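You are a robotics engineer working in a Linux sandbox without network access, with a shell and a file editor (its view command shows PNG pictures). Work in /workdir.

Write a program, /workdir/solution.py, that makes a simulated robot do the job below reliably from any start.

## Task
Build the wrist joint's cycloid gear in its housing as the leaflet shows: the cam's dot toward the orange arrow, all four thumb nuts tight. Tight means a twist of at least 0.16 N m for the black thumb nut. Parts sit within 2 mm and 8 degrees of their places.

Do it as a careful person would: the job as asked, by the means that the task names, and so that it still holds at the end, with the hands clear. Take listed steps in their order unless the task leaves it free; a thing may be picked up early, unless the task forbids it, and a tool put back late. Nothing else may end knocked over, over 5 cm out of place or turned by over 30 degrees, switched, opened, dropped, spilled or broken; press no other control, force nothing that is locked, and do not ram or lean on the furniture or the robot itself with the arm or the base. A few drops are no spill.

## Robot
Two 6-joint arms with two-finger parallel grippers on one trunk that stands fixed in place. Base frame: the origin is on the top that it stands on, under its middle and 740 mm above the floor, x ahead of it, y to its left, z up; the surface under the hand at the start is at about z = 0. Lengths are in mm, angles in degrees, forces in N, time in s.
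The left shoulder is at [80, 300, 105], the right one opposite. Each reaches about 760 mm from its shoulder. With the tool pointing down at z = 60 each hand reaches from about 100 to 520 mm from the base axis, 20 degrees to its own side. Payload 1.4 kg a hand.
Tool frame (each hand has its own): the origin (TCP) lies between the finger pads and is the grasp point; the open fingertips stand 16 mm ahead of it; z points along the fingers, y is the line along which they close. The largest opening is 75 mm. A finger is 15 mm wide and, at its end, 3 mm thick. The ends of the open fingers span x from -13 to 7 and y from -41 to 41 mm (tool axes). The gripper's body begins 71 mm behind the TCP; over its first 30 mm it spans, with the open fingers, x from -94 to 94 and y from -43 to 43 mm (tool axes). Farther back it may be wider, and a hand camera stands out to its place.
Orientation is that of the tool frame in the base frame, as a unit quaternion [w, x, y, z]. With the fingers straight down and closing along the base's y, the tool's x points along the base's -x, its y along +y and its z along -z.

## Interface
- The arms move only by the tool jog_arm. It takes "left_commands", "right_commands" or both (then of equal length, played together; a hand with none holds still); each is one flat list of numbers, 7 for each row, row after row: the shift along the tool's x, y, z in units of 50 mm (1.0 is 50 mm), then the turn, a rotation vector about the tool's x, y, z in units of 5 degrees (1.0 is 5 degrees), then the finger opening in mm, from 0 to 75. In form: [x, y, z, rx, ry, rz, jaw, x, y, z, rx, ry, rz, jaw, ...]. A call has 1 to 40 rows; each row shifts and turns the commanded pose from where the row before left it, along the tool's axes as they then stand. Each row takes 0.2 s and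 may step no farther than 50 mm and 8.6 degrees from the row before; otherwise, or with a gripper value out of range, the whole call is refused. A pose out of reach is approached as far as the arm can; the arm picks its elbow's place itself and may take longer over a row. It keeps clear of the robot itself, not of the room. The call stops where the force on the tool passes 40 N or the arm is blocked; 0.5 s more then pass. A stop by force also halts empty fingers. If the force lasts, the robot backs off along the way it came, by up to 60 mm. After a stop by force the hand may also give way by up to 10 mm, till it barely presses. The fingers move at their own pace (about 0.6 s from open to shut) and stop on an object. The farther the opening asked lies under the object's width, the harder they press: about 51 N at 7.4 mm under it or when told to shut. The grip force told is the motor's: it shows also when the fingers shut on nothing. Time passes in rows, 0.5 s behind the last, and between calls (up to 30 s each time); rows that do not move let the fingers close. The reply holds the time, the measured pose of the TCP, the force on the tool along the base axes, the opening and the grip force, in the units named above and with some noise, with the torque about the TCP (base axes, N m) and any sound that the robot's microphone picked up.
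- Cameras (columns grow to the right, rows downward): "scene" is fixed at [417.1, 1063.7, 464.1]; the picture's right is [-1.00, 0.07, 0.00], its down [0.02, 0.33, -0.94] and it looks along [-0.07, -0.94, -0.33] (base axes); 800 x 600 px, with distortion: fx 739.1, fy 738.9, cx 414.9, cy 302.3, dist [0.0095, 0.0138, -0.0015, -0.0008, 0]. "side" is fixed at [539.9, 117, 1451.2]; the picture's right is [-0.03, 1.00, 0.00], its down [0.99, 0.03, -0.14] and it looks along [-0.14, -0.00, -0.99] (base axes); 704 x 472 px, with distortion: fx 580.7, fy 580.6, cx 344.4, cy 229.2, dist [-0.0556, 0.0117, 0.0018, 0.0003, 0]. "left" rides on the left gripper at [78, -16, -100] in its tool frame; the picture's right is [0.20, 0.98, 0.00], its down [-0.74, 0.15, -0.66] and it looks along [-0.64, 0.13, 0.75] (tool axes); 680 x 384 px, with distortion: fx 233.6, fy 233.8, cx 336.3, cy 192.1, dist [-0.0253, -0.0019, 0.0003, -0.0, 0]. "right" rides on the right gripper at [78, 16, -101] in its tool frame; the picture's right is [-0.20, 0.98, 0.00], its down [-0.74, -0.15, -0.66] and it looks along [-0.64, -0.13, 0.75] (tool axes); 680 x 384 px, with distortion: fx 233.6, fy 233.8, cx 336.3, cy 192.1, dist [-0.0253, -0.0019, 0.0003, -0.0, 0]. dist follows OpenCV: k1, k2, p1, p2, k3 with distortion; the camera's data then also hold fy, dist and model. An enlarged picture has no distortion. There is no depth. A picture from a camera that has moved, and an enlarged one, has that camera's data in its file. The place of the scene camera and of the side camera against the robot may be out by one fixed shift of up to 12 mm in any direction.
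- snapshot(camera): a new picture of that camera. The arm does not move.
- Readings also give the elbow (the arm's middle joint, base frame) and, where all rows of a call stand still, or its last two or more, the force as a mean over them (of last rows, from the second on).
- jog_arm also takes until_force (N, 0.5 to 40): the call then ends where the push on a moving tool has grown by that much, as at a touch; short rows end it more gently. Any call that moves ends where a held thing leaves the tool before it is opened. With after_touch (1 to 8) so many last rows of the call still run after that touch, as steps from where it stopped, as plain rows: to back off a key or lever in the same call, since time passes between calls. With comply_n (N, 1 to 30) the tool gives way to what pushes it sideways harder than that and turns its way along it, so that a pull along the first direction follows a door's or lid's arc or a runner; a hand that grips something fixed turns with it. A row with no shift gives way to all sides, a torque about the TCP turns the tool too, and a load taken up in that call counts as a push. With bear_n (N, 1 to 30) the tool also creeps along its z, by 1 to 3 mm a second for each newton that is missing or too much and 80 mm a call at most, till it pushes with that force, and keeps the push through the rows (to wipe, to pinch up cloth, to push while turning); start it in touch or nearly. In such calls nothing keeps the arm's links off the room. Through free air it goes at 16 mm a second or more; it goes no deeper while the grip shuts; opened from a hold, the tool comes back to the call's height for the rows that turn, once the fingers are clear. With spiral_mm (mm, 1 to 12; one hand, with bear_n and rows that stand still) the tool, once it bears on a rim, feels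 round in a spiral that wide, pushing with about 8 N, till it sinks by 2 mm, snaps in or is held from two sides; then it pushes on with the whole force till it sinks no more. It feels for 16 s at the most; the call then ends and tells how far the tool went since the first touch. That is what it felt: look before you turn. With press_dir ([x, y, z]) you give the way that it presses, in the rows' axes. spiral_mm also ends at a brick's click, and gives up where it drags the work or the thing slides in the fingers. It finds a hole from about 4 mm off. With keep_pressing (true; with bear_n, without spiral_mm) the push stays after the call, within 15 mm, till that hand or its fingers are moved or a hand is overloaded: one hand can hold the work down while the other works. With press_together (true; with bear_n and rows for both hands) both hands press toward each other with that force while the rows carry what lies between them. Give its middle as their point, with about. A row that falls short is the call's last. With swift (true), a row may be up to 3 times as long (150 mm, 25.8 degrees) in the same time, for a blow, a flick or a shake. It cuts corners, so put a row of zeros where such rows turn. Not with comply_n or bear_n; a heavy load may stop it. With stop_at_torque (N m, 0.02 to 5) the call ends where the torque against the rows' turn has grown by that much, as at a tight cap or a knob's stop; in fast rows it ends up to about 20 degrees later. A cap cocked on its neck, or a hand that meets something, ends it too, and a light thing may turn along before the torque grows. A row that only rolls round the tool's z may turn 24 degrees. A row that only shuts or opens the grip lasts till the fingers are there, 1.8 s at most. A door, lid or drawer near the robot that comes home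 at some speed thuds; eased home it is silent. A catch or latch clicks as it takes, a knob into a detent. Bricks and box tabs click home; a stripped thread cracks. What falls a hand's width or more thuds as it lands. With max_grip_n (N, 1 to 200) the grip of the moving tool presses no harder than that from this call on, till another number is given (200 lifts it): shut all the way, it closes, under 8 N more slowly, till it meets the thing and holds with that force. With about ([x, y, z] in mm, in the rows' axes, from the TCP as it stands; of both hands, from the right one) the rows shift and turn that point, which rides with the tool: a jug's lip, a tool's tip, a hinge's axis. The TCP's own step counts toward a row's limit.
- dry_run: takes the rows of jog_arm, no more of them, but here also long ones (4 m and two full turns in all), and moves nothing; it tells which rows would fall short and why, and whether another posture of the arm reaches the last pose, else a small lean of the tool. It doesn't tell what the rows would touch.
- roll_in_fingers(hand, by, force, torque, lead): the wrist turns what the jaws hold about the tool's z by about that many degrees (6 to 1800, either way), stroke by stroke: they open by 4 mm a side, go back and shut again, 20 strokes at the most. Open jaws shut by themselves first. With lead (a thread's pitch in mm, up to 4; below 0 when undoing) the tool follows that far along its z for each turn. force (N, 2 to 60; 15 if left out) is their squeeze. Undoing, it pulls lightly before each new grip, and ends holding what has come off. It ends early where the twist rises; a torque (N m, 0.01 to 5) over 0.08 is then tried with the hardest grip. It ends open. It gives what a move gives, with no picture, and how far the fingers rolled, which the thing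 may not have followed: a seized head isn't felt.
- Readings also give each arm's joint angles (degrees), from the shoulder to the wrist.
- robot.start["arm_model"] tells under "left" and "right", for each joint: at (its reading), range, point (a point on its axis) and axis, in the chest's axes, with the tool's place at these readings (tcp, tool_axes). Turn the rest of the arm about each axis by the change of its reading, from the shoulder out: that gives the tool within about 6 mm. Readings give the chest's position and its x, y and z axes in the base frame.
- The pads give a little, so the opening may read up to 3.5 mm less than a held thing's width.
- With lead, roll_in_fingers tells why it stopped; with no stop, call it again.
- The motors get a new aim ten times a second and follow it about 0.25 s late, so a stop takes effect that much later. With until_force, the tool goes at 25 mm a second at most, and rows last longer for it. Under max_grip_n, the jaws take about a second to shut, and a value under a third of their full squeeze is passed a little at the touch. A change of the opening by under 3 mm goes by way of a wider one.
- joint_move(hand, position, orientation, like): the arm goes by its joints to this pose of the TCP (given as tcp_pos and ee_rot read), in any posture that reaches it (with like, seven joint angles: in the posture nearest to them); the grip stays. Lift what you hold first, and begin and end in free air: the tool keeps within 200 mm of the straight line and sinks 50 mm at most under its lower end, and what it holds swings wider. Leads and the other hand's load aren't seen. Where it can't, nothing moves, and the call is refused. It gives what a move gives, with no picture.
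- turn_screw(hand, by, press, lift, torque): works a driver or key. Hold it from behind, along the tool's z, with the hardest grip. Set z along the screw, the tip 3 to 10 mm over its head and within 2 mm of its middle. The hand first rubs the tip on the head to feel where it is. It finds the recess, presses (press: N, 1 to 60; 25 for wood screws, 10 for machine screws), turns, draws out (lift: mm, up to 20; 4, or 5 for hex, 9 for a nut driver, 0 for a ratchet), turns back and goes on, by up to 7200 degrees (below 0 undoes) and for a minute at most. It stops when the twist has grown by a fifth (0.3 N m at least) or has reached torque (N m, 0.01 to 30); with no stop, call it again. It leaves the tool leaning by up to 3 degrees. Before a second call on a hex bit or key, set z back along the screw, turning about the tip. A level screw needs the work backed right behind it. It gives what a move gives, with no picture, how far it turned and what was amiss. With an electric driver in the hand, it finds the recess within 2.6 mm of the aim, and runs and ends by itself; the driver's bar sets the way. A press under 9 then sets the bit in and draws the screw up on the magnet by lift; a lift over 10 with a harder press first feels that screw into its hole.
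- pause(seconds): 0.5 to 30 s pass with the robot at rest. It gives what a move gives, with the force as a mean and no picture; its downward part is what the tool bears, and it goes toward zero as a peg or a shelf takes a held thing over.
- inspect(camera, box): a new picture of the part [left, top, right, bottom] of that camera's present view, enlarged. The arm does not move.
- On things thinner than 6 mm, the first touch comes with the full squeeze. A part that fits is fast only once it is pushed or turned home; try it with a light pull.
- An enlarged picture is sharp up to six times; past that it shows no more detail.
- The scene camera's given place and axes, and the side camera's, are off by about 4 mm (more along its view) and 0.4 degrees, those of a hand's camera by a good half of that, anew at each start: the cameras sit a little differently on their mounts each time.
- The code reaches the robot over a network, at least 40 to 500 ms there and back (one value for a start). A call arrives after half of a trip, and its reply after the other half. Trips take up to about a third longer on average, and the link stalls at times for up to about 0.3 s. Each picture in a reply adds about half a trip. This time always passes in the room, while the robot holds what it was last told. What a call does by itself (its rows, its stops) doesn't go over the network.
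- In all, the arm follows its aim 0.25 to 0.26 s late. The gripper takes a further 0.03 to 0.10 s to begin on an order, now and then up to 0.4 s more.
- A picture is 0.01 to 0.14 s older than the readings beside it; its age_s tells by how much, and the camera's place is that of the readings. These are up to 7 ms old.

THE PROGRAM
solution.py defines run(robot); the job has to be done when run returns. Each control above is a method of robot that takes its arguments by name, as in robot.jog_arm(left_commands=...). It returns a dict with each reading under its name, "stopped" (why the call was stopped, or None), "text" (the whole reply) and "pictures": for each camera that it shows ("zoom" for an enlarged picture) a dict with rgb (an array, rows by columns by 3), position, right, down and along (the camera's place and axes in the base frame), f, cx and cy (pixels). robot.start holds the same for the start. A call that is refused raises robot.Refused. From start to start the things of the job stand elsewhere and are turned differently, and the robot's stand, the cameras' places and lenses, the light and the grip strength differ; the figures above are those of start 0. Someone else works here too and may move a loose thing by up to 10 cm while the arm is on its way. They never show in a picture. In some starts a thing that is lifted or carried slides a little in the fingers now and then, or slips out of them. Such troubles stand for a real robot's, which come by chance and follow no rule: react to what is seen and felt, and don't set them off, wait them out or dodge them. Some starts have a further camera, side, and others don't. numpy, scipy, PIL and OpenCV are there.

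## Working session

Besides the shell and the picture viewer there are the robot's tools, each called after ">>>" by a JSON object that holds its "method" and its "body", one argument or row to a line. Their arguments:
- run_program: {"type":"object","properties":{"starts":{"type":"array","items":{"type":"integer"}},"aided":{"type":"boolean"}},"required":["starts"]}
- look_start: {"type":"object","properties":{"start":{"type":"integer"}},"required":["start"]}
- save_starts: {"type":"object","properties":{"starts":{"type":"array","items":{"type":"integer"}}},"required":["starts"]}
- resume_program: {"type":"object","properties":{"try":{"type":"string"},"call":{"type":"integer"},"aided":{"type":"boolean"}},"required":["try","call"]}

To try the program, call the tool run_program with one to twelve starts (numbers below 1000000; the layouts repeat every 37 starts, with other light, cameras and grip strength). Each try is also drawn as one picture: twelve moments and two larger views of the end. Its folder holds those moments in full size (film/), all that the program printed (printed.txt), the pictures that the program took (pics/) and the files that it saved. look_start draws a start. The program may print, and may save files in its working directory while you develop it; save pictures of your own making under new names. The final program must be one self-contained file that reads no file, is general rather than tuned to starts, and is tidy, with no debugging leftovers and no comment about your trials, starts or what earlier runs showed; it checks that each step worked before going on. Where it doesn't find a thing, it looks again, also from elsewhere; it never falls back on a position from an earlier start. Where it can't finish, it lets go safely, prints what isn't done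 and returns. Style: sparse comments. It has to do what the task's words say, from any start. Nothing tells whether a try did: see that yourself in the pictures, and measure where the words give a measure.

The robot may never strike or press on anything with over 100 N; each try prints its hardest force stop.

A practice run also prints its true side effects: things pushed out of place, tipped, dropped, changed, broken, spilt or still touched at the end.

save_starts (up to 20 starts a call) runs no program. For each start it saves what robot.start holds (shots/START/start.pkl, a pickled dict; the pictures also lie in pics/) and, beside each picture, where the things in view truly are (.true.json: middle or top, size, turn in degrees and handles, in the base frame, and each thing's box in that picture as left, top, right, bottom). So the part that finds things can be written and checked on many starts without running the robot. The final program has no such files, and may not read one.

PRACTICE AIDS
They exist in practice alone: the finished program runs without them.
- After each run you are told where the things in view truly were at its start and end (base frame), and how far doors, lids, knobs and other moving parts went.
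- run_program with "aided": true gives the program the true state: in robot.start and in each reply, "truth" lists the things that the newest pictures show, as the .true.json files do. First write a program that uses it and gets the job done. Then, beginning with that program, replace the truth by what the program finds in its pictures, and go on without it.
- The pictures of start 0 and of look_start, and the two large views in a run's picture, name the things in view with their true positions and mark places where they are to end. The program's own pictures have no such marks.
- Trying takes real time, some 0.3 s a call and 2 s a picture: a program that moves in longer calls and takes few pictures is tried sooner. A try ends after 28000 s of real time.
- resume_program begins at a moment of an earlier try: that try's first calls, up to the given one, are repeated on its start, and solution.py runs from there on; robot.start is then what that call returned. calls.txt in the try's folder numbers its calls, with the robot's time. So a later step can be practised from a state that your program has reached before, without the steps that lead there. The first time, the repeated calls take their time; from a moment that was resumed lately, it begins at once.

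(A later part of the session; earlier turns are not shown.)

```bash
cd /workdir && cat mod/90_job.py
```

```text
# ---------------------------------------------------------------- the job

class Builder(Fitter):
    def handle(self, plan, seat):
        thing = plan.thing
        thing.misses += 1
        if self.pick(plan):
            thing.misses = 0
            if not (plan.direct and self.set_in(plan.arm, seat)):
                self.lift(plan.arm)
                self.put_down(plan.arm)
        elif thing.misses > 3 and thing in self.room.things:
            self.lose(thing)

    def work_on(self, kind, seat):
        """Takes one step toward filling a seat."""
        room = self.room
        if self.fallen:
            return self.search_gear(self.fallen.pop())
        self.survey(lambda: room.loose(kind), 10)
        if not room.loose(kind):
            for lookalike in [t for t in room.loose() if t.kind.colour == kind.colour]:
                self.lose(lookalike)
            self.dismissed, self.fallen = [], [kind]
            raise Trouble(f"no {kind.name} is to be seen")
        plan = Plan()
        things = sorted(room.loose(kind), key=lambda t: (t.on_table(), norm(t.middle() - room.housing[:3, 3])))
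        for thing in things:
            plan = cheapest(plan, self.plan(thing, seat))
            if plan.cost < 12 or (np.isfinite(plan.cost) and not thing.on_table()):
                break
        log("PLAN", kind.name, seat, plan.cost, plan.direct, plan.spare)  #dev
        if np.isfinite(plan.cost):
            return self.handle(plan, seat)
        for thing in things:
            if min(norm(arm.foot - thing.middle()) for arm in self.arms) > 600:
                pull = self.plan_pull(thing)
                if pull:
                    return self.pull_near(thing, *pull)
            for other in room.loose():
                if other is not thing and norm(other.middle() - thing.middle()) < other.kind.radius + 75:
                    plan = cheapest(plan, self.plan_move(other))
        if not np.isfinite(plan.cost):
            for thing in things:
                self.lose(thing)
            raise Trouble(f"no {kind.name} can be got at")
        self.handle(plan, seat)

    def clear_nuts_from_housing(self):
        """Moves away the nuts that could hardly be got at once the cover is on."""
        room = self.room
        self.survey(lambda: len(room.loose(NUT)) >= len(NUT.seats), 6)
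        for thing in room.loose(NUT):
            if thing in room.things and norm(thing.middle() - room.housing[:3, 3]) < 190:
                room.things.append(Thing(COVER, room.housing @ COVER.seats[0], 0))
                later = self.plan_move(thing).cost
                room.things.pop()
                plan = self.plan_move(thing)
                if later > plan.cost + 3:
                    self.handle(plan, None)

    def lift(self, arm):
        """Raises the hand till it, and what it holds, is clear of things nearby."""
        def gap(q):
            return self.room.clearance(arm, q, max(arm.jaw, arm.width), arm.cargo())[0]

        for rise in (40, 25, 12):
            if gap(arm.q) > 8:
                return
            raised = arm.joints(shift(z=rise) @ arm.tool())
            if not np.isnan(raised).any() and gap(raised) > min(gap(arm.q) - 2, 2):
                arm.nudge(shift(z=rise) @ arm.tool())

    def recover(self):
        """Gets both hands empty and into free air."""
        for arm in self.arms:
            if arm.load:
                with suppress(Trouble):
                    arm.grip(arm.jaw)
                if not arm.holds():
                    thing, arm.load = arm.load, None
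                    thing.pose = arm.tool() @ arm.hold
                    self.lose(thing)
            elif arm.width > arm.jaw + 2:
                arm.grip(arm.width + SPARE_OPENING)
            self.lift(arm)
            if arm.load:
                self.put_down(arm)

    def attempt(self, step):
        """Clears up after any earlier mishap and runs a step; tells whether it went through."""
        try:
            self.recover()
            step()
            return True
        except Trouble as trouble:
            print(f"Mishap: {trouble}.")
            log("TROUBLE", trouble)  #dev
            return False

    def persist(self, step, done, tries):
        for _ in range(tries):
            if done():
                return
            self.attempt(step)
        if not done():
            raise Trouble("it did not work in several tries")

    def fill(self, kind):
        for seat in range(len(kind.seats)):
            self.persist(lambda: self.work_on(kind, seat), lambda: any(t.seat == seat for t in self.room.built(kind)), 40)

    def assemble(self):
        self.set_up()
        self.survey(lambda: not self.missing(), 14)
        _save(self, "survey")  #dev
        for kind in KINDS:
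            if kind is COVER:
                self.attempt(self.clear_nuts_from_housing)
            self.fill(kind)
            _save(self, kind.name.split()[-1])  #dev

    def tighten_nuts(self):
        def on_stud():
            return [nut for nut in self.room.built(NUT) if nut.seat == seat]

        for seat in [nut.seat for nut in self.room.built(NUT)]:
            self.persist(lambda: self.tighten(*on_stud()) if on_stud() else self.work_on(NUT, seat),
                         lambda: any(nut.tight for nut in on_stud()), 16)

    def stand_back(self):
        for arm in self.arms:
            self.go(arm, arm.rest)

    def undone(self):
        left = [f"{len(kind.seats) - len(self.room.built(kind))} x {kind.name} not set in"
                for kind in KINDS if len(self.room.built(kind)) < len(kind.seats)]
        loose = len(NUT.seats) - sum(nut.tight for nut in self.room.built(NUT))
        return left + [f"{loose} x thumb nut not tight"] * bool(loose)


def run(robot):
    builder = Builder(robot)
    for stage in (builder.assemble, builder.tighten_nuts):
        try:
            stage()
        except Trouble as trouble:
            print(f"Giving up: {trouble}.")
    any(builder.attempt(builder.stand_back) for _ in range(3))
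    print("Not done: " + ", ".join(builder.undone()) + "." if builder.undone() else "The gear is built.")
```

View /workdir/v/a.png

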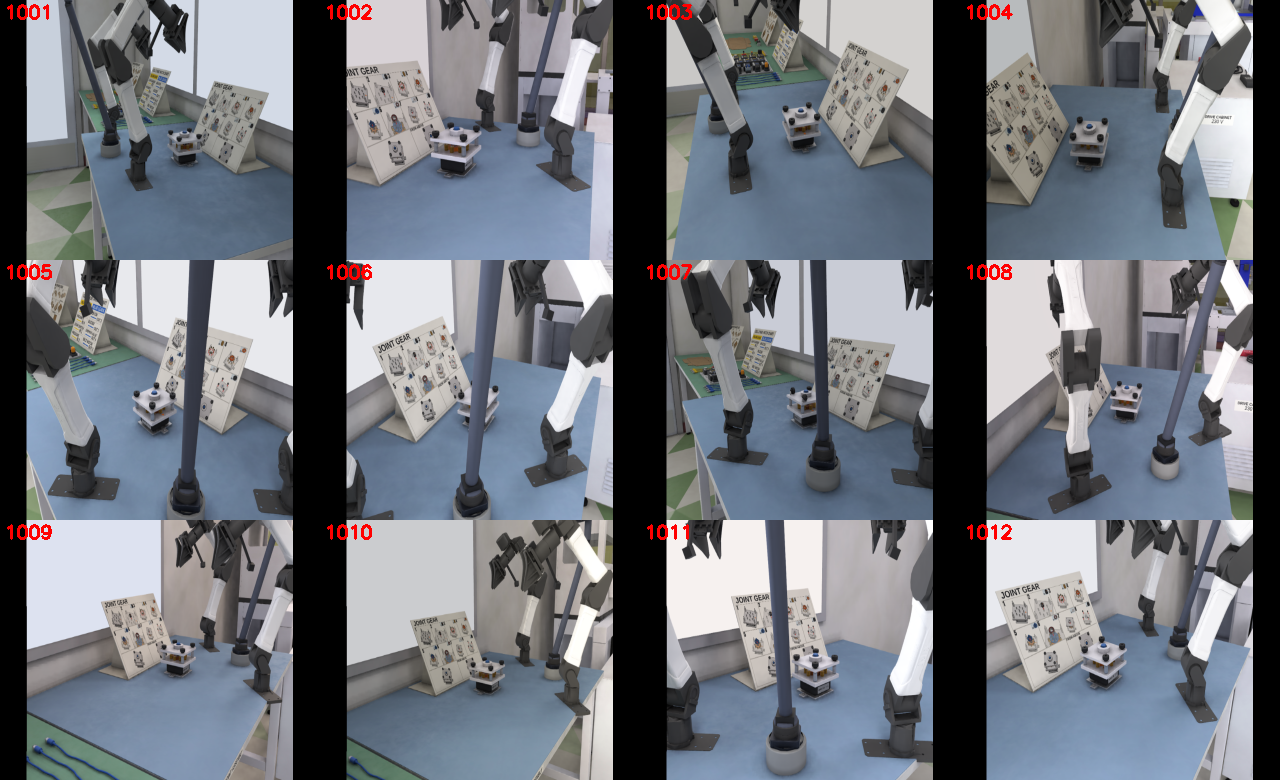

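View /workdir/runs/035_start1007/film.png

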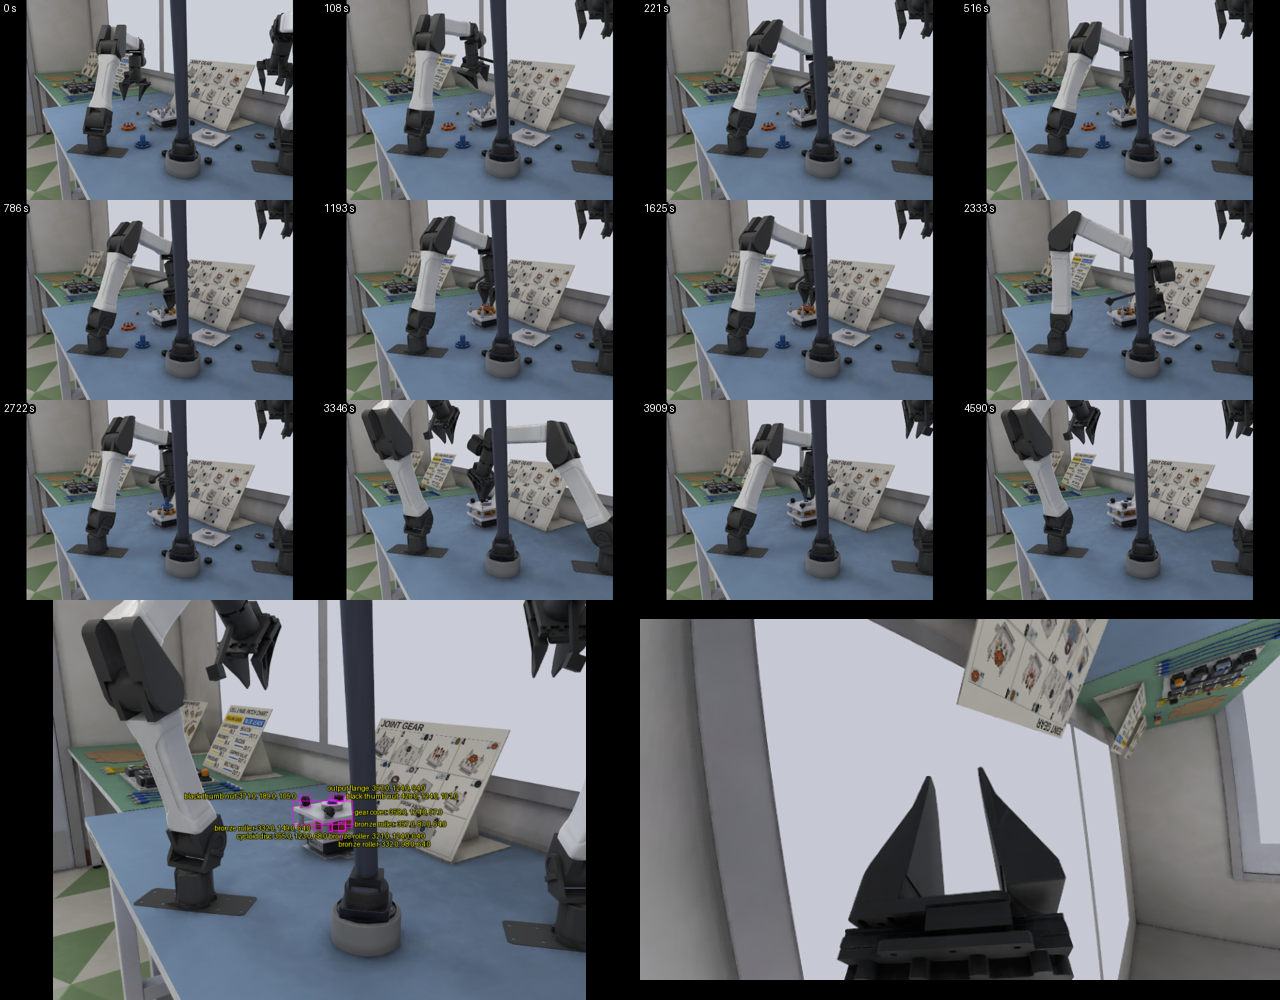

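```bash
cd /workdir && cat runs/035_start1007/printed.txt; wc -l runs/035_start1007/calls.txt; head -5 runs/035_start1007/calls.txt | cut -c1-300; ls runs/035_start1007/pics | wc -l; ls runs/035_start1007/pics | head; ls runs/035_start1007/film
```

```text
Mishap: the left arm was stopped: stopped in row 1 (left hand): the force on the tool passed its limit at 40 N (the readings are from after the stop); the commanded pose is now the measured one.
Mishap: the left arm was stopped: stopped in row 8 (left hand): the held thing left the tool; the commanded pose is now the measured one.
Mishap: a thumb nut does not show on its stud.
Mishap: a thumb nut is not gripped.
Mishap: a thumb nut does not show on its stud.
Mishap: a thumb nut does not show on its stud.
Mishap: a thumb nut does not show on its stud.
Mishap: a thumb nut does not show on its stud.
Mishap: a thumb nut does not show on its stud.
Mishap: a thumb nut does not show on its stud.
Mishap: the left arm cannot reach the seat.
Mishap: a thumb nut does not show on its stud.
Giving up: it did not work in several tries.
Not done: 1 x thumb nut not set in, 2 x thumb nut not tight.
4696 runs/035_start1007/calls.txt
1 2.9 s jog_arm
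2 5.3 s jog_arm
3 7.1 s jog_arm
4 7.3 s snapshot
5 10.4 s inspect
3602
000_left.json
000_left.png
000_right.json
000_right.png
000_scene.json
000_scene.png
000_side.json
000_side.png
005_right.json
005_right.png
00_0s.png
01_108s.png
02_221s.png
03_516s.png
04_786s.png
05_1193s.png
06_1625s.png
07_2333s.png
08_2722s.png
09_3346s.png
10_3909s.png
11_4590s.png
```

```bash
cd /workdir && cat mod/70_eyes.py
```

```text
# ---------------------------------------------------------------- getting about and looking

# Spots of the table in the housing's frame; a row of them runs close along each edge of its plate.
TABLE_CELLS = np.array([(x, y, -PLATE_HEIGHT) for x in range(-660, 661, 22) for y in range(-462, 353, 22)])


def cage(pose, radius, height):
    """Points round an upright cylinder."""
    return apply(pose, np.c_[np.tile(ring_of(8, radius), (2, 1)), np.repeat([0, height], 8)])


def tilted(pose, angle):
    return [pose @ spin(0, a * angle) @ spin(1, b * angle) for a in (0, -1, 1) for b in (0, -1, 1)]


def turned_like(pose, model, kind):
    """Of the poses that a part's symmetry makes the same, the one turned most like the model."""
    if kind in (ROLLER, BEARING) and pose[:3, 2] @ model[:3, 2] < 0:
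        pose = pose @ shift(z=kind.height) @ spin(0, np.pi)
    turn = yaw_of(inv(pose) @ model)
    return pose @ spin(2, turn - wrap(turn, 2 * np.pi / kind.folds) if kind.folds else turn)


def merit(fit):
    return fit.quality * fit.count / (fit.count + 15)


def best_fit(picture, shape, guesses, spread, reach, others=(), expected=None):
    fits = [refine([picture], shape, pose, spread, reach, others, expected) for _, pose in guesses]
    return max(fits, key=merit, default=Fit(np.eye(4)))


def toward_table(kind, pose, eye):
    """Slides a pose along the line of sight onto the table; only part of the way in a flat view."""
    ray = unit(kind.middle(pose) - eye)
    return shift(*-ray * kind.lowest(pose) * ray[2] / max(ray[2] ** 2, 0.2)) @ pose


def fit_resting(picture, kind, spot, tilt, span, others):
    """The best fit of a part that rests on the table at this tilt, up to span from the spot."""
    lying = 0 < tilt < np.pi
    turns = np.arange(0, 360 / kind.folds, 90 if lying else min(12, 130 / kind.radius)) if kind.folds else [0]
    poses = [kind.resting(spot, tilt, heading * DEG, turn * DEG)
             for heading in (range(0, 360, 15) if lying else [0]) for turn in turns]
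    fits, play = [Fit(np.eye(4))], max(2.0, 0.015 * norm(spot - picture.place[:3, 3]))
    for _, pose in scan(picture, kind.shape, poses, span, others, size=50 + kind.radius * 1.5, keep=2)[:6 if lying else 4]:
        pose = toward_table(kind, pose, picture.place[:3, 3])
        vertical = np.outer(pose[2, :3], pose[2, :3])
        sway = (0.06 if lying else 0.006) ** 2 * np.eye(3) + 0.02 * (vertical + np.outer(UP, UP))
        doubt = block_diag(sway, play ** 2 * (16 * np.eye(3) - 15 * vertical))
        fits.append(refine([picture], kind.shape, pose, doubt, 1 + kind.radius / 25, others))
    fit = max(fits, key=merit)
    axis = fit.pose[:3, 2]
    level = kind.resting((0, 0), tilt, np.arctan2(axis[1], axis[0]) if lying else 0.0)
    level = level @ spin(2, yaw_of(inv(level) @ fit.pose))
    fit.pose = shift(*kind.middle(fit.pose) - kind.middle(level)) @ level
    return fit


def climb(picture, shape, guesses, span, others):
    """Improves guesses by trying ever smaller turns of them and steps along the line of sight."""
    for step in (1.0, 1.0, 0.6, 0.35):
        better = []
        for _, pose in guesses:
            toward = unit(pose[:3, 3] - picture.place[:3, 3])
            poses = [pose] + [shift(*toward * way * 9 * step) @ pose for way in (-1, 1)]
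            poses += [pose @ spin(axis, way * 3 * DEG * step) for axis in range(3) for way in (-1, 1)]
            better.append(scan(picture, shape, poses, span * step, others, size=110 / step ** 0.6)[:1])
        guesses = sum(better, [])
    return guesses


def fit_fallen(picture, kind, middle, span, others):
    """The best fit of a part that may lie in any way, with its middle up to span from the line of sight to a point."""
    step = 20 if kind.radius < 20 else 14
    most = {ROLLER: 90, BEARING: 90, DISC: 45, COVER: 45}.get(kind, 180)
    turns = np.arange(0, 360 / kind.folds, 90 if kind is CAM else 1000 / (kind.radius + 40)) if kind.folds else [0]
    poses = [upright(*middle, heading) @ spin(1, tilt) @ upright(0, 0, -kind.height / 2, turn * DEG - heading)
             for tilt in np.linspace(0, most, round(most / step) + 1) * DEG
             for heading in np.linspace(0, 2 * np.pi, int(360 * np.sin(tilt) / step) + 1, endpoint=False) for turn in turns]
    guesses = scan(picture, kind.shape, poses, span, others, size=50 + kind.radius)[:10]
    guesses = climb(picture, kind.shape, guesses, 2 + kind.radius / 8, others)
    return best_fit(picture, kind.shape, guesses, [0.15, 0.15, 0.15, 6, 6, 6], 1 + kind.radius / 25, others)


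def well_seen(picture, kind, fit):
    return fit.count > 0.45 * len(kind.shape.edges(apply(inv(fit.pose), picture.place[:3, 3]))[0])


class Scout:
    """Moves the arms through free air, calibrates them and keeps the map of the room."""

    def __init__(self, robot):
        self.arms = [Arm(robot, name) for name in ("left", "right")]
        self.room = Room(self.arms)
        self.rng = np.random.default_rng(0)
        self.cells = TABLE_CELLS
        self.looks = np.zeros(len(self.cells))
        self.bare = np.zeros(len(self.cells), bool)
        self.dismissed = []
        self.fallen = []

    def go(self, arm, q, berth=22.0):
        for other in self.arms:
            if other is not arm and abs(other.aimed() - other.rest).max() > DEG:
                other.move(self.room.route(other, other.rest, 25.0, self.rng))
        arm.move(self.room.route(arm, q, berth, self.rng))

    def viewpoints(self, arm, count, berth, lowest=100.0):
        """Random postures in free air with the camera looking down."""
        low, high = np.array([[-125, -45, 60, 35, -30, -110], [125, 60, 135, 84, 30, 110]]) * DEG
        q = self.rng.uniform(low, high, (count, 6))
        tools, cameras = arm.tool(q), arm.camera(q)
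        fine = (tools[:, 2, 3] > lowest) & (tools[:, 2, 3] < 300) & (cameras[:, 2, 2] < -0.4) & (tools[:, 0, 3] > -30)
        fine[fine] = arm.strain(q[fine]) == 0
        return q[fine], lambda some: self.room.clearance(arm, some, 75, enough=berth + 1) >= berth

    def in_view(self, arm, q, points, jaw=75, screens=()):
        """For each posture, which points the camera has in its picture, clear of the hand and the screens."""
        back, eyes = inv(arm.tool(q)), arm.camera(q)[:, :3, 3]
        local = points @ back[:, :3, :3].swapaxes(1, 2) + back[:, None, :3, 3]
        seen = apply(inv(arm.mount()), local)
        shown = arm.lens.inside(arm.lens.pixels(seen), 12) & (seen[..., 2] > 50)
        for shape, pose in [(hand_shape(jaw), np.eye(4))] + [arm.cargo()] * bool(arm.load):
            shown[shown] = ~shape.hides(apply(inv(pose), local[shown]), apply(inv(pose), arm.mount()[:3, 3]))
        for shape, pose in screens:
            eye, point = np.nonzero(shown)
            shown[shown] = ~shape.hides(apply(inv(pose), points)[point], apply(inv(pose), eyes)[eye])
        return shown

    def vantage(self, arm, tool, points, screens, share):
        """The nearest posture, with the tool turned as given, from which that share of the points shows."""
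        steps = np.array([(0, 0, z) for z in (0, 35, 80)]
                         + [(*step, z) for far in (25, 50, 90) for step in ring_of(8, far) for z in (0, 35, 80)])
        steps = steps[np.argsort(norm(steps, axis=1))]
        best = (-np.inf, arm.joints(tool))
        for step, q in zip(steps, arm.joints(shift(*steps.T) @ tool, 2 * DEG)):
            score = share - 0.002 * norm(step)
            if score <= best[0]:
                break
            if np.isnan(q).any() or (step.any() and self.room.clearance(arm, q, arm.jaw, arm.cargo())[0] < 7):
                continue
            score -= max(share - self.in_view(arm, q[None], points, arm.jaw, screens).mean(), 0)
            score -= 0.1 * max(arm.strain(q) - arm.strain(best[1]), 0)
            best = max(best, (score, q), key=lambda option: option[0])
        return best[1]

    def take_outlook(self, points, screens, spent=()):
        """Brings the arm that has the best close view of points near the housing there; spent are places to avoid."""
        options = []
        for arm in self.arms:
            q, clear = self.viewpoints(arm, 9000, 22.0)
            q = q[norm(arm.camera(q)[:, :3, 3] - points.mean(0), axis=1) < 340]
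            eyes = arm.camera(q)[:, :3, 3]
            score = 8 * self.in_view(arm, q, points, arm.jaw, screens).mean(1) - 0.3 * norm(q - arm.q, axis=1)
            score += 3 * self.in_view(arm, q, cage(self.room.housing, 60, 30), arm.jaw).mean(1)
            rays = eyes - points.mean(0)
            score += 2 * unit(rays)[:, 2] - norm(rays, axis=1) / 90
            for eye in spent:
                score -= 4 * np.exp(-(norm(eyes - eye, axis=1) / 110) ** 2)
            order = np.argsort(-score)[:80]
            options += [(score[k], arm, q[k]) for k in order[clear(q[order])][:1]] if len(q) else []
        if not options:
            raise Trouble("there is no view of the housing")
        _, arm, q = max(options, key=lambda option: option[0])
        self.go(arm, q)
        return arm

    # ---- the housing

    def fit_housing(self, arm, guess, span):
        """Finds the housing in an enlarged picture, up to span from the guess."""
        picture = arm.zoom(cage(guess @ shift(z=-12), 85 + 0.6 * span, 62))
        toward = unit(guess[:3, 3] - picture.place[:3, 3])
        others = POLE + [(t.kind.shape, t.pose) for t in self.room.built()]
        poses = [guess]
        if span > 20:
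            poses = [shift(*toward * far) @ pose @ spin(2, yaw * DEG)
                     for far in (0, -14, 14, -28, 28) for pose in tilted(guess, 5 * DEG) for yaw in (0, -5, 5)]
        guesses = climb(picture, HOUSING, scan(picture, HOUSING, poses, span, others)[:4], 8, others)
        fit = best_fit(picture, HOUSING, guesses, [0.1, 0.1, 0.1, 30, 30, 30], 3, others)
        log("housing", arm.name, fit.quality, fit.count, step_of(inv(guess) @ fit.pose) / [DEG, DEG, DEG, 1, 1, 1], show("housing", picture, (HOUSING, fit.pose, others)))  #dev
        return fit if fit.quality > 0.55 and fit.count > 200 else None

    def find_housing(self):
        for inward, lean in ((20, 0), (40, 0), (5, 0), (30, 15), (55, 10)):
            for arm in self.arms[::-1]:
                self.go(arm, READY + np.array([-inward * arm.side, 0, 0, -lean, 0, 0]) * DEG)
                for _, guess in housing_guesses(arm.snapshot())[:2]:
                    fit = self.fit_housing(arm, guess, 35)
                    if fit and norm(apply(fit.pose, [51.5, 0, 0]) - apply(guess, [51.5, 0, 0])) < 75:
                        self.room.housing = upright(*fit.pose[:2, 3], PLATE_HEIGHT, yaw_of(fit.pose))
                        self.take_in(arm, fit)
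                        return arm
        raise Trouble("the housing was not found")

    def look_at_housing(self, arm, guess, doubt=1.0):
        """Where the housing shows from here; that takes up what the calibration leaves."""
        closed = bool(self.room.built(COVER))
        shape = CLOSED_HOUSING if closed else HOUSING
        others = [(t.kind.shape, t.pose) for t in self.room.built() if t.kind is NUT or not closed]
        if arm.load:
            others.append((arm.load.kind.shape, arm.held_pose()))
        picture = arm.zoom(cage(guess @ shift(z=-12), 80, 62))
        guesses = scan(picture, shape, [guess], 5 * doubt, others, size=200) + [(0, guess)]
        fit = best_fit(picture, shape, guesses, np.array([0.008, 0.008, 0.008, 2, 2, 2]) * doubt, 1.5, others, guess)
        log("  look", fit.quality, fit.count, step_of(inv(guess) @ fit.pose) / [DEG, DEG, DEG, 1, 1, 1], show("look", picture, (shape, fit.pose, others)))  #dev
        return fit.pose if fit.quality > 0.55 and fit.count > 30 else guess

    def take_in(self, arm, fit):
        """Learns from a sighting, then moves the room's frame so that the arms' feet are where they belong."""
        arm.learn(fit, self.room.housing)
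        known = [a for a in self.arms if a.sightings]
        for _ in range(3):
            rows, gaps = [], []
            for a in known:
                x, y, _ = a.true_foot()
                rows += [[1, 0, -y], [0, 1, x], [0, 0, 300]]
                gaps += [x - a.foot[0], y - a.foot[1], 300 * a.error[0]]
            x, y, yaw = -np.linalg.lstsq(np.array(rows), np.array(gaps), rcond=None)[0]
            self.room.housing = upright(x, y, 0, yaw) @ self.room.housing
            for a in known:
                a.error[6:9] = apply(upright(x, y, 0, yaw), a.foot + a.error[6:9]) - a.foot
                a.error[0] += yaw
                a.calibrate(self.room.housing)

    def find_fingertips(self, arm):
        tool = arm.tool()
        picture = arm.zoom(apply(tool, [(x, y, z) for x, z in ((16, 20), (-30, -12)) for y in (-52, 52)]))
        picture.hand = None
        guesses = scan(picture, FINGERTIPS, [tool @ shift(z=z) for z in (0, -3, 3)], 8, size=300)
        fit = best_fit(picture, FINGERTIPS, guesses, [0.006, 0.006, 0.006, 2.5, 2.5, 2.5], 1.2, expected=tool)
        log("tips", arm.name, fit.quality, (inv(tool) @ fit.pose)[:3, 3], show("tips", picture, (FINGERTIPS, fit.pose)))  #dev
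        if fit.quality > 0.75:
            arm.fingertips = (inv(picture.place) @ fit.pose)[:3, 3]

    def telling_view(self, arm):
        """The posture from which a look at the housing tells most about the arm's errors."""
        housing = self.room.housing
        q, clear = self.viewpoints(arm, 12000, 35.0 if len(arm.sightings) > 2 else 50.0, 125.0)
        eyes = arm.camera(q)[:, :3, 3] - housing[:3, 3]
        q = q[(norm(eyes, axis=1) < 430) & (unit(eyes)[:, 2] > 0.45)]
        q = q[self.in_view(arm, q, cage(housing, 72, 25)).mean(1) > 0.85][:250]
        q = q[clear(q)] if len(q) else q
        if len(q) == 0:
            raise Trouble(f"the {arm.name} camera has no view of the housing")
        seen = inv(arm.camera(q)) @ housing
        J = []
        for step in np.diag(arm.DOUBT):
            gaps = inv(housing) @ arm.camera(q, arm.error + 0.01 * step) @ seen
            J.append(np.c_[Rotation.from_matrix(gaps[:, :3, :3]).as_rotvec() / (0.2 * DEG), gaps[:, :3, 3] / 0.7] * 100)
        J = np.stack(J, -1)
        gain = np.linalg.slogdet(arm.certainty + J.swapaxes(1, 2) @ J)[1] * bool(arm.sightings)
        return q[(gain - 0.5 * norm(q - arm.q, axis=1) + self.rng.normal(0, 0.1, len(q))).argmax()]

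    def calibrate(self, arm):
        """Gives the wide pictures taken on the way, each with the joint angles it was taken at."""
        views = []
        for _ in range(14):
            if len(arm.sightings) >= 6:
                log("calib", arm.name, arm.error[:6] / DEG, arm.error[6:9], arm.error[9:12] / DEG, arm.error[12:], "chi", arm.chi)  #dev
                return views
            try:
                self.go(arm, self.telling_view(arm), 35.0)
            except Trouble:
                continue
            if arm.fingertips is None:
                self.find_fingertips(arm)
            span = (60, 35, 25, 16)[len(arm.sightings)] if len(arm.sightings) < 4 else 10
            fit = self.fit_housing(arm, self.room.housing, span)
            if fit:
                self.take_in(arm, fit)
                views.append((arm, arm.q, arm.snapshot()))
        raise Trouble(f"the {arm.name} arm could not be calibrated")

    def find_leaflet(self, views):
        pictures = []
        for arm, q, picture in views:
            picture.place = arm.camera(q)
            pictures.append(picture)
        others = [(HOUSING_BULK, self.room.housing), *POLE]
        usual = self.room.housing @ LEAFLET_PLACE

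        def match(pose):
            total = 0.0
            for picture in pictures:
                _, uv, normals = outline(picture, LEAFLET, pose, others)
                bins = np.rint(np.arctan2(normals[:, 1], normals[:, 0]) / np.pi * 12).astype(int) % 12
                u, v = np.rint(uv / 2 - 0.25).astype(int).T
                total += sum(picture.edge_maps(0.5)[b][y, x] - 0.15 for b, x, y in zip(bins, u, v))
            return total

        pose = usual
        for steps in ([shift(0, y) for y in range(-36, 37, 4)], [shift(x) for x in range(-100, 101, 4)]) * 2:
            pose = max((pose @ step for step in steps), key=match)
        fit = refine(pictures, LEAFLET, pose, [0.01, 0.01, 0.02, 10, 10, 5], 5, others)
        log("leaflet", fit.quality, fit.count, step_of(inv(usual) @ fit.pose) / [DEG, DEG, DEG, 1, 1, 1], show("leaf", pictures[-1], (LEAFLET, fit.pose, others)))  #dev
        if fit.quality > 0.4:
            self.room.leaflet = fit.pose

    def set_up(self):
        for arm in self.arms:
            arm.move([READY + [-10 * DEG * arm.side, 0, 0, 0, 0, 0], arm.rest])
        first = self.find_housing()
        self.find_leaflet(self.calibrate(first) + self.calibrate(self.arms[first is self.arms[0]]))
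        self.cells = apply(self.room.housing, TABLE_CELLS)

    # ---- loose parts

    def identify(self, arm, kinds, spot, span, but=None):
        """Looks closely at a spot of the table; gives the kind and pose of the part that is there."""
        radius, height = max(kind.radius for kind in kinds), max(kind.height for kind in kinds)
        picture = arm.zoom(cage(shift(*spot[:2]), radius + span + 3, height))
        others = self.room.screens(arm, but)
        lying = [(tilt, kind) for kind in kinds if but or kind in self.missing() for tilt in kind.lies]
        best = (0.7, None, None)
        for tilt, kind in [(0, kind) for kind in kinds] + sorted(lying, key=lambda pair: pair[0]):
            if tilt and best[0] > 0.93:
                break
            fit = fit_resting(picture, kind, spot, tilt * DEG, span, others)
            log("  ident", kind.name, tilt, fit.quality, fit.count, fit.pose[:3, 3], yaw_of(fit.pose) / DEG, show(kind.name + "_%d" % tilt, picture, (kind.shape, fit.pose, others)))  #dev
            if fit.quality - 0.04 * bool(tilt) > best[0] and well_seen(picture, kind, fit):
                if but or stands_out(picture, arm.tone, kind, fit.pose, others):
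                    best = (fit.quality, kind, fit.pose)
        return best[1:]

    def notice(self, arm):
        """Takes a wide picture and brings the map up to date with it."""
        picture, room = arm.snapshot(), self.room
        arm.tone = table_tone(picture)
        masks = colours(picture, arm.tone)
        gear = [(HOUSING_BULK, room.housing)] + [(t.kind.shape, t.pose) for t in room.built(COVER) + room.built(FLANGE)]
        grid = pixel_grid(picture, 4)
        spots = picture.on_level(grid.reshape(-1, 2), 6)
        eye = picture.place[:3, 3]
        near = (norm(spots - eye, axis=1) < min(620, 3.2 * eye[2])) & (spots[:, 0] > -220)

        def unhidden_by(screens, margin):
            mask = near.copy()
            mask[near] = unhidden(picture, spots[near], screens)
            mask = cv2.erode(mask.reshape(grid.shape[:2]).astype("u1"), np.ones((margin, margin), "u1"))
            return cv2.resize(mask, (picture.width, picture.height), interpolation=cv2.INTER_NEAREST) > 0

        def share(mask, points):
            uv = np.rint(picture.project(points)).astype(int)
            shown = picture.inside(uv, 4) & (apply(inv(picture.place), points)[..., 2] > 20)
            return shown & mask[uv[..., 1].clip(0, picture.height - 1), uv[..., 0].clip(0, picture.width - 1)]

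        clear = unhidden_by(room.screens(arm, HOUSING, parts=False), 3)
        free, up_to_gear = clear & unhidden_by(gear, 3), clear & unhidden_by(gear, 1)
        self.looks += share(clear, self.cells + 8 * UP) & unhidden(picture, self.cells + 8 * UP, gear)
        self.bare |= share(free & masks["table"], self.cells[:, None] + np.c_[ring_of(4, 9), [0, 16, 0, 16]]).all(1)
        for thing in room.loose():
            kind = thing.kind
            points = np.vstack([cage(thing.pose, kind.radius * part, kind.height * 0.9) for part in (0.3, 0.6, 0.85)])
            if thing.on_table() and share(free & masks["table"], points).mean() > 0.85:
                self.lose(thing)
        for colour in ("gold", "orange", "blue", "red", "black", "white"):
            kinds = [kind for kind in KINDS if kind.colour == colour and len(room.built(kind)) < len(kind.seats)]
            for centre, area, rim in patches(masks[colour] & (up_to_gear if colour in ("gold", "red") else free)):
                for kind in kinds[:1]:
                    spot = picture.on_level([centre], min(kind.height / 2, 9))[0]
                    ray = apply(inv(picture.place), spot)
                    size = area * ray[2] ** 3 / norm(ray) / picture.f ** 2 / (np.pi * kind.radius ** 2)
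                    if 0.07 < size < 3.5 and (masks["table"] & rim).sum() > 0.4 * (free & rim).sum():
                        self.examine(arm, kinds, spot)

    def examine(self, arm, kinds, spot):
        """Looks closely at a patch of colour, unless it is a known part or has twice turned out to be none."""
        def known(point):
            return {t.kind.colour for t in self.room.loose()
                    if distance_to(t.kind.shape, apply(inv(t.pose), [point]))[0] < 6}

        # The shadow in a bore can pass for a black part, so parts of any other colour come first.
        colour, there = kinds[0].colour, known(spot)
        if colour in there or there - {"black"} or sum(c == colour and norm(s - spot) < 20 for c, s in self.dismissed) > 1:
            return
        kind, pose = self.identify(arm, kinds, spot, 8 + kinds[0].radius * 0.6)
        log("blob", colour, spot, kind and kind.name)  #dev
        if kind and not (colour == "black" and known(kind.middle(pose)) - {"black"}):
            self.enter(kind, pose)
        else:
            self.dismissed.append((colour, spot))

    def enter(self, kind, pose):
        """Puts a part on the map, in the stead of any that was thought to be there."""
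        room, new = self.room, Thing(kind, shift(z=-kind.lowest(pose)) @ pose)
        for thing in room.loose():
            if norm((thing.middle() - new.middle())[:2]) < max(kind.radius, thing.kind.radius) * 0.65 + 8:
                room.things.remove(thing)
                if thing.kind is kind:
                    thing.pose, new = turned_like(new.pose, thing.pose, kind), thing
        room.things.append(new)

    def lose(self, thing):
        """Takes a part off the map, and with it what was known of the table round it."""
        log("LOST", thing.kind.name, thing.pose[:3, 3])  #dev
        self.room.things.remove(thing)
        if not thing.on_table() and norm((thing.middle() - self.room.housing[:3, 3])[:2]) < 150:
            self.fallen.append(thing.kind)
        away = norm((self.cells - thing.middle())[:, :2], axis=1)
        self.looks[away < 260] = self.looks[away < 260].clip(None, 0)
        self.looks[away < 130] = -1
        self.bare[away < 260] = False
        self.dismissed = [(colour, spot) for colour, spot in self.dismissed if colour != thing.kind.colour]

    def missing(self):
        return [kind for kind in KINDS if sum(t.kind is kind for t in self.room.things) < len(kind.seats)]

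    def survey(self, done, views):
        """Looks over the table from new places till done() holds."""
        room = self.room
        screens = [(HOUSING_BULK, room.housing)] + [f[:2] for f in room.fixtures()]
        screens += [(t.kind.shape, t.pose) for t in room.built(COVER)]
        worth = np.exp(-((TABLE_CELLS[:, :2] / (520, 330)) ** 4).sum(1)) * (1 + 4 * (abs(TABLE_CELLS[:, :2]).max(1) < 90))
        worth *= np.min([norm(self.cells - arm.foot, axis=1) for arm in self.arms], 0) < 780
        for shape, pose in screens:
            worth[distance_to(shape, apply(inv(pose), self.cells + UP)) < 0] = 0
        for _ in range(views):
            if done():
                return
            wanted = worth * 0.15 ** self.looks
            cells, counts = np.unique(self.rng.choice(len(wanted), 250, p=wanted / wanted.sum()), return_counts=True)
            points, options = self.cells[cells] + 8 * UP, []
            for arm in self.arms:
                q, clear = self.viewpoints(arm, 2500, 26.0)
                eyes = arm.camera(q)[:, :3, 3]
                near = norm(points - eyes[:, None], axis=-1) < 2.6 * eyes[:, 2:].clip(0, 210)
                gain = (near & self.in_view(arm, q, points, 75, screens)) @ counts / (4 + norm(q - arm.q, axis=1))
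                order = np.argsort(-gain)[:60]
                options += [(gain[k], arm, q[k]) for k in order[clear(q[order])][:1]]
            _, arm, q = max(options, key=lambda option: option[0], default=(0, arm, arm.rest))
            try:
                self.go(arm, q)
            except Trouble:
                continue
            self.notice(arm)
            log("survey", arm.name, q / DEG, [k.name for k in self.missing()])  #dev
```

```bash
cd /workdir && cat mod/20_vision.py; cat dev/dv.py
```

```text
# ---------------------------------------------------------------- pictures and edge fitting

class Picture:
    def __init__(self, data):
        self.rgb = np.ascontiguousarray(data["rgb"])
        self.height, self.width = self.rgb.shape[:2]
        u, _, v = np.linalg.svd(np.array([data["right"], data["down"], data["along"]], float).T)
        self.told = shift(*data["position"])
        self.told[:3, :3] = u @ v
        self.place = self.told
        self.f = float(data["f"])
        self.K = np.array([[self.f, 0, data["cx"]], [0, data.get("fy") or self.f, data["cy"]], [0, 0, 1.0]])
        self.dist = np.zeros(5) if data.get("dist") is None else np.array(data["dist"], float)
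        self.hand = None
        self.cache = {}

    def pixels(self, points):
        """Where points given in the camera's frame show."""
        points = np.asarray(points, float)
        depth = np.maximum(points[..., 2], 1e-3)
        x, y = points[..., 0] / depth, points[..., 1] / depth
        k1, k2, p1, p2 = self.dist[:4]
        r = np.minimum(x * x + y * y, 4.0)
        gain = 1 + k1 * r + k2 * r * r
        x, y = x * gain + 2 * p1 * x * y + p2 * (r + 2 * x * x), y * gain + p1 * (r + 2 * y * y) + 2 * p2 * x * y
        return np.stack([x, y], -1) * self.K.diagonal()[:2] + self.K[:2, 2]

    def project(self, points):
        return self.pixels(apply(inv(self.place), points))

    def rays(self, uv):
        flat = cv2.undistortPoints(np.asarray(uv, float).reshape(-1, 1, 2), self.K, self.dist).reshape(-1, 2)
        return unit(np.c_[flat, np.ones(len(flat))]) @ self.place[:3, :3].T

    def on_level(self, uv, z):
        rays = self.rays(uv)
        return self.place[:3, 3] + rays * ((z - self.place[2, 3]) / np.minimum(rays[:, 2], -1e-3))[:, None]

    def inside(self, uv, border=3):
        return ((uv >= border) & (uv <= np.array([self.width, self.height]) - 1 - border)).all(-1)

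    def tones(self):
        """The picture with its dark tones lifted, so that black parts show their edges."""
        if "tones" not in self.cache:
            self.cache["tones"] = 90 * np.log(cv2.GaussianBlur(self.rgb.astype("f"), (0, 0), 0.8) + 20)
        return self.cache["tones"]

    def edge_maps(self, scale):
        """How clearly an edge of each of twelve directions passes each pixel of the shrunk picture."""
        if scale not in self.cache:
            small = cv2.resize(self.tones(), None, fx=scale, fy=scale, interpolation=cv2.INTER_AREA)
            gx, gy = cv2.Sobel(small, -1, 1, 0) / 8, cv2.Sobel(small, -1, 0, 1) / 8
            across = [norm(gx * np.cos(a) + gy * np.sin(a), axis=2) for a in np.arange(12) * np.pi / 12]
            clear = [np.maximum(across[k] - 1.5 * across[k - 6], 0) for k in range(12)]
            self.cache[scale] = [cv2.GaussianBlur((c / (c + 4)).astype("f"), (0, 0), 0.7) for c in clear]
        return self.cache[scale]


def behind_posts(points, eye, posts):
    """Which points upright cylinders (x, y, radius, bottom, top) hide from the eye."""
    posts = np.asarray(posts, float).reshape(-1, 1, 5)
    ray = eye - points
    rise = np.where(abs(ray[:, 2]) < 1e-6, 1e-6, ray[:, 2])
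    ends = np.clip([(posts[..., 3] + 0.1 - points[:, 2]) / rise, (posts[..., 4] - 0.1 - points[:, 2]) / rise], 0, 1)
    first, last = ends.min(0), ends.max(0)
    offset = points[:, :2] - posts[..., :2]
    t = np.clip(-(offset * ray[:, :2]).sum(-1) / ((ray[:, :2] ** 2).sum(-1) + 1e-9), first, last)
    return ((last > first) & (norm(offset + t[..., None] * ray[:, :2], axis=-1) < posts[..., 2] - 0.25)).any(0)


def behind_block(points, eye, planes):
    """Which points a convex block (rows of outward normal and offset) hides from the eye."""
    height = points @ planes[:, :3].T + planes[:, 3]
    rate = (eye - points) @ planes[:, :3].T
    t = -height / np.where(abs(rate) < 1e-9, 1e-9, rate)
    enter = np.where(rate < 0, t, 0).max(1).clip(0)
    leave = np.where(rate >= 0, t, 1).min(1).clip(None, 1)
    return enter < leave


def box_planes(low, high):
    return np.r_[np.c_[np.eye(3), -np.array(high)], np.c_[-np.eye(3), np.array(low)]]


class Shape:
    """The edges that a thing shows, and the solids with which it hides what lies behind."""

    def __init__(self):
        self.samples = np.zeros((0, 9))
        self.walls, self.posts, self.blocks = [], [], []

    def curve(self, points, tangents, facing=0.0):
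        """Edge samples; with facing they count only where the eye lies to that side of them."""
        rows = np.c_[points, unit(tangents), np.broadcast_to(facing, points.shape)]
        self.samples = np.r_[self.samples, rows]

    def line(self, a, b, spacing=3.0, facing=0.0):
        a, b = np.array(a, float), np.array(b, float)
        count = max(3, int(norm(b - a) / spacing))
        self.curve(a + (b - a) * (np.arange(count)[:, None] + 0.5) / count, np.tile(b - a, (count, 1)), facing)

    def circle(self, radius, z, centre=(0, 0), side=0, span=np.pi):
        """A level circle: all of it, the half near the eye (side 1) or the far half (side -1)."""
        count = int(np.clip(radius * span * 1.2, 10, 48))
        angle = ((np.arange(count) + 0.5) / count * 2 - 1) * span
        out = np.c_[polar(1.0, angle), np.zeros(count)]
        self.curve(out * radius + [*centre, z], np.cross(UP, out), out * side)

    def post(self, radius, bottom, top, centre=(0, 0), outline=True):
        self.posts.append((*centre, radius, bottom, top))
        if outline:
            self.walls.append(self.posts[-1])

    def plate(self, half, bottom, top):
        self.blocks.append(box_planes([0.3 - half, 0.3 - half, bottom + 0.1], [half - 0.3, half - 0.3, top - 0.1]))
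        for k in range(4):
            turn = spin(2, k * np.pi / 2)
            for z, side in ((top, -1), (bottom, 1)):
                self.line(*apply(turn, [[half, 4 - half, z], [half, half - 4, z]]), 4.0, side * turn[:3, 0])

    def add(self, other, z):
        """Takes in another shape, raised by z."""
        self.samples = np.r_[self.samples, other.samples + z * np.eye(9)[2]]
        self.walls += [(x, y, radius, bottom + z, top + z) for x, y, radius, bottom, top in other.walls]
        self.posts += [(x, y, radius, bottom + z, top + z) for x, y, radius, bottom, top in other.posts]
        self.blocks += [planes @ shift(z=-z) for planes in other.blocks]
        return self

    def hides(self, points, eye):
        hidden = behind_posts(points, eye, self.posts) if self.posts else np.zeros(len(points), bool)
        for planes in self.blocks:
            hidden |= behind_block(points, eye, planes)
        return hidden

    def edges(self, eye):
        rows = self.samples[((eye - self.samples[:, :3]) * self.samples[:, 6:]).sum(1) >= 0]
        points, tangents = [rows[:, :3]], [rows[:, 3:6]]
        for x, y, radius, bottom, top in self.walls:
            toward = eye[:2] - (x, y)
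            half = np.arccos(min(1.0, radius / (norm(toward) + 1e-9)))
            z = np.linspace(bottom, top, int(np.clip((top - bottom) / 1.8, 3, 8)) + 2)[1:-1]
            for spot in polar(radius, np.arctan2(toward[1], toward[0]) + np.array([half, -half])) + (x, y):
                points.append(np.c_[np.tile(spot, (len(z), 1)), z])
                tangents.append(np.tile(UP, (len(z), 1)))
        points, tangents = np.vstack(points), np.vstack(tangents)
        shown = ~self.hides(points, eye)
        return points[shown], tangents[shown]


@dataclass
class Fit:
    pose: np.ndarray
    quality: float = 0.0
    count: int = 0
    information: np.ndarray = None


def unhidden(picture, points, others):
    """Which points (room frame) show in the picture, given the hand and other (shape, pose) pairs."""
    shown = picture.inside(picture.project(points)) & (apply(inv(picture.place), points)[:, 2] > 20)
    if picture.hand:
        others = [*others, (picture.hand[0], picture.place @ picture.hand[1])]
    for shape, pose in others:
        if shown.any():
            back = inv(pose)
            shown[shown] = ~shape.hides(apply(back, points[shown]), apply(back, picture.place[:3, 3]))
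    return shown


def outline(picture, shape, pose, others=()):
    """The visible edge samples of a shape: its points, their pixels and the edges' normals there."""
    seen = inv(picture.place) @ pose
    points, tangents = shape.edges(inv(seen)[:3, 3])
    shown = unhidden(picture, apply(pose, points), others)
    points, tangents = points[shown], tangents[shown]
    uv = picture.pixels(apply(seen, points))
    along = unit(picture.pixels(apply(seen, points + 0.1 * tangents)) - uv)
    return points, uv, np.c_[-along[:, 1], along[:, 0]]


def nearest_edges(picture, uv, normals, reach):
    """How far along each normal the likeliest edge lies, and how strong it is."""
    pitch = max(0.5, reach / 16)
    steps = np.arange(-np.ceil(reach / pitch) - 2, np.ceil(reach / pitch) + 3) * pitch
    strips = []
    for aside in (-1.5, 0, 1.5):
        spots = (uv + aside * normals[:, ::-1] * (1, -1))[:, None] + steps[:, None] * normals[:, None]
        strips.append(cv2.remap(picture.tones(), spots.astype("f"), None, cv2.INTER_CUBIC,
                                borderMode=cv2.BORDER_REPLICATE))
    profile = sum(strips) / 3
    slope = norm(profile[:, 2:] - profile[:, :-2], axis=2) / (2 * pitch)
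    crosswise = norm(strips[2] - strips[0], axis=2)[:, 2:-2] / 3
    before, middle, after, steps = slope[:, :-2], slope[:, 1:-1], slope[:, 2:], steps[2:-2]
    peaks = np.where((middle >= before) & (middle > after) & (middle > 1.6 * crosswise), middle, 0)
    best = (np.sqrt(peaks) * np.exp(-(steps / reach) ** 2)).argmax(1)
    a, b, c, strength = (v[np.arange(len(uv)), best] for v in (before, middle, after, peaks))
    return steps[best] + pitch * np.clip(0.5 * (a - c) / np.minimum(a - 2 * b + c, -1e-6), -1, 1), strength


def refine(pictures, shape, pose, spread, reach, others=(), expected=None):
    """Fits a shape's pose to the edges within reach; spread is the doubt about the expected pose."""
    expected = pose if expected is None else expected
    prior = np.diag(1 / np.square(spread)) if np.ndim(spread) == 1 else np.linalg.inv(spread)
    fit = Fit(pose, information=np.zeros((6, 6)))
    for width in np.r_[np.geomspace(max(reach, 0.7), 0.5, 5), 0.5]:
        rows, total = [], 0
        for picture in pictures:
            points, uv, normals = outline(picture, shape, fit.pose, others)
            if len(points) == 0:
                continue
            seen = inv(picture.place) @ fit.pose
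            C = apply(seen, points)
            pixel = np.median(C[:, 2]) / picture.f
            gap, strength = nearest_edges(picture, uv, normals, max(2.0, width / pixel))
            pull = np.c_[normals, -(normals * C[:, :2]).sum(1) / C[:, 2]] @ seen[:3, :3]
            pull *= (pixel * picture.f / C[:, 2])[:, None]
            rows.append(np.c_[np.cross(points, pull), pull, gap * pixel, np.clip(strength / 3, 0, 1) ** 2,
                              np.full(len(gap), np.hypot(0.5 * pixel, 0.1))][strength > 0.7])
            total += len(points)
        if sum(map(len, rows)) < 8:
            return Fit(fit.pose, count=total, information=np.zeros((6, 6)))
        rows = np.vstack(rows)
        J, gap, trust, noise = rows[:, :6], rows[:, 6], rows[:, 7], rows[:, 8]
        drift, step = step_of(inv(expected) @ fit.pose), np.zeros(6)
        for _ in range(4):
            weight = trust / (2 * noise) ** 2 / (1 + ((gap - J @ step) / np.maximum(noise, width / 4)) ** 2)
            information = J.T @ (J * weight[:, None])
            step = np.linalg.solve(information + prior, J.T @ (weight * gap) - prior @ drift)
        matched = abs(gap - J @ step) < np.maximum(2 * noise, 0.38)
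        fit = Fit(fit.pose @ motion(step), matched.sum() / total, total, information)
    return fit


def scan(picture, shape, poses, span, others=(), size=90.0, keep=1):
    """Slides each guess up to span across the view; gives the poses whose edges match best."""
    found = []
    scale = None
    for pose in poses:
        _, uv, normals = outline(picture, shape, pose, others)
        if len(uv) < 12:
            continue
        centre = apply(inv(picture.place), pose[:3, 3])
        if scale is None:
            scale = min(1.0, round(size / max(np.ptp(uv, axis=0).max(), 1.0), 1) + 0.05)
            pad = int(np.clip(span * picture.f / centre[2] * scale, 2, 120))
            maps = [np.pad(m, pad + 2, constant_values=0.1) for m in picture.edge_maps(scale)]
        cells = np.rint((uv + 0.5) * scale - 0.5).astype(int) + 2
        bins = np.rint(np.arctan2(normals[:, 1], normals[:, 0]) / np.pi * 12).astype(int) % 12
        score = sum(maps[b][v:v + 2 * pad + 1, u:u + 2 * pad + 1] for b, (u, v) in zip(bins, cells)) / (len(uv) + 10)
        for _ in range(keep):
            v, u = np.unravel_index(score.argmax(), score.shape)
            middle = uv.mean(0)
            a, b = picture.rays([middle, middle + (np.array([u, v]) - pad) / scale])
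            found.append((float(score[v, u]), shift(*(b - a) * norm(centre)) @ pose))
            score[max(v - 3, 0):v + 4, max(u - 3, 0):u + 4] = 0
    return sorted(found, key=lambda item: -item[0])


import glob,json,pickle,sys,os,time
import numpy as np, cv2
def load(upto=99):
    src=''.join(open(f).read() for f in sorted(glob.glob('/workdir/mod/*.py')) if int(os.path.basename(f)[:2])<=upto)
    t='/tmp/tmp%d'%os.getpid(); open(t,'w').write(src); os.replace(t,'/tmp/sol_%d.py'%upto); sys.path.insert(0,'/tmp')
    return __import__('sol_%d'%upto)
np.set_printoptions(precision=2,suppress=True,linewidth=200)
def pdata(base):
    p=json.load(open(base+'.json')); p['rgb']=cv2.imread(base+'.png')[:,:,::-1].copy(); return p
def draw(S,pic,items,sc=1,gain=1.0,crop=None):
    im=cv2.resize(pic.rgb[:,:,::-1],None,fx=sc,fy=sc,interpolation=cv2.INTER_CUBIC)
    if gain!=1: im=(255*(im/255.)**(1/gain)).astype('u1')
    allu=[]
    for it,col in zip(items,[(0,0,255),(0,255,0),(255,0,255),(0,255,255)]*20):
        _,uv,_=S.outline(pic,*it); allu.append(uv)
        for u in uv: cv2.circle(im,tuple(int(x) for x in ((u+.5)*sc-.5)*16),16,col,-1,cv2.LINE_AA,4)
    if crop and len(allu[0]):
        u=allu[0]*sc; c=(u.min(0)+u.max(0))/2; w=np.ptp(u,axis=0).max()*.62
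        M=np.array([[crop/2/w,0,crop/2-c[0]*crop/2/w],[0,crop/2/w,crop/2-c[1]*crop/2/w]]); im=cv2.warpAffine(im,M,(crop,crop),flags=cv2.INTER_CUBIC)
    return im
def sheet(ims,cols,out='/workdir/v/a.png'):
    H=max(i.shape[0] for i in ims);W=max(i.shape[1] for i in ims)
    ims=[cv2.copyMakeBorder(i,0,H-i.shape[0],0,W-i.shape[1],0) for i in ims]
    while len(ims)%cols: ims.append(ims[0]*0)
    cv2.imwrite(out,np.vstack([np.hstack(ims[i:i+cols]) for i in range(0,len(ims),cols)]))
def label(im,s): cv2.putText(im,s,(3,14),0,.5,(0,255,255),1); return im
def truth(i):
    T=[]
    for f in sorted(glob.glob(f'/workdir/shots/{i%37}/pics/*.true.json')):
        for t in json.load(open(f))['things']:
            if not any(u['name']==t['name'] and u['centre']==t['centre'] for u in T): T.append(t)
    return T
def recs(run):
    out=[]
    with open(f'/workdir/runs/{run}/rec.pkl','rb') as f:
        while True:
            try: out.append(pickle.load(f))
            except EOFError: return out
_IDX={}
def recpic(S,run,r):
    import zlib
    if run not in _IDX:
        c=f'/tmp/idx_{run}.pkl'
        if not os.path.exists(c): pickle.dump({zlib.crc32(cv2.imread(f)[::8,::8,::-1].tobytes()):f[:-4] for f in glob.glob(f'/workdir/runs/{run}/pics/*.png')},open(c,'wb'))
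        _IDX[run]=pickle.load(open(c,'rb'))
    p=S.Picture(pdata(_IDX[run][r['key']])); p.place=r['place']
    if r['mount'] is not None: p.hand=(S.hand_shape(r['jaw']),r['mount'])
    return p
```

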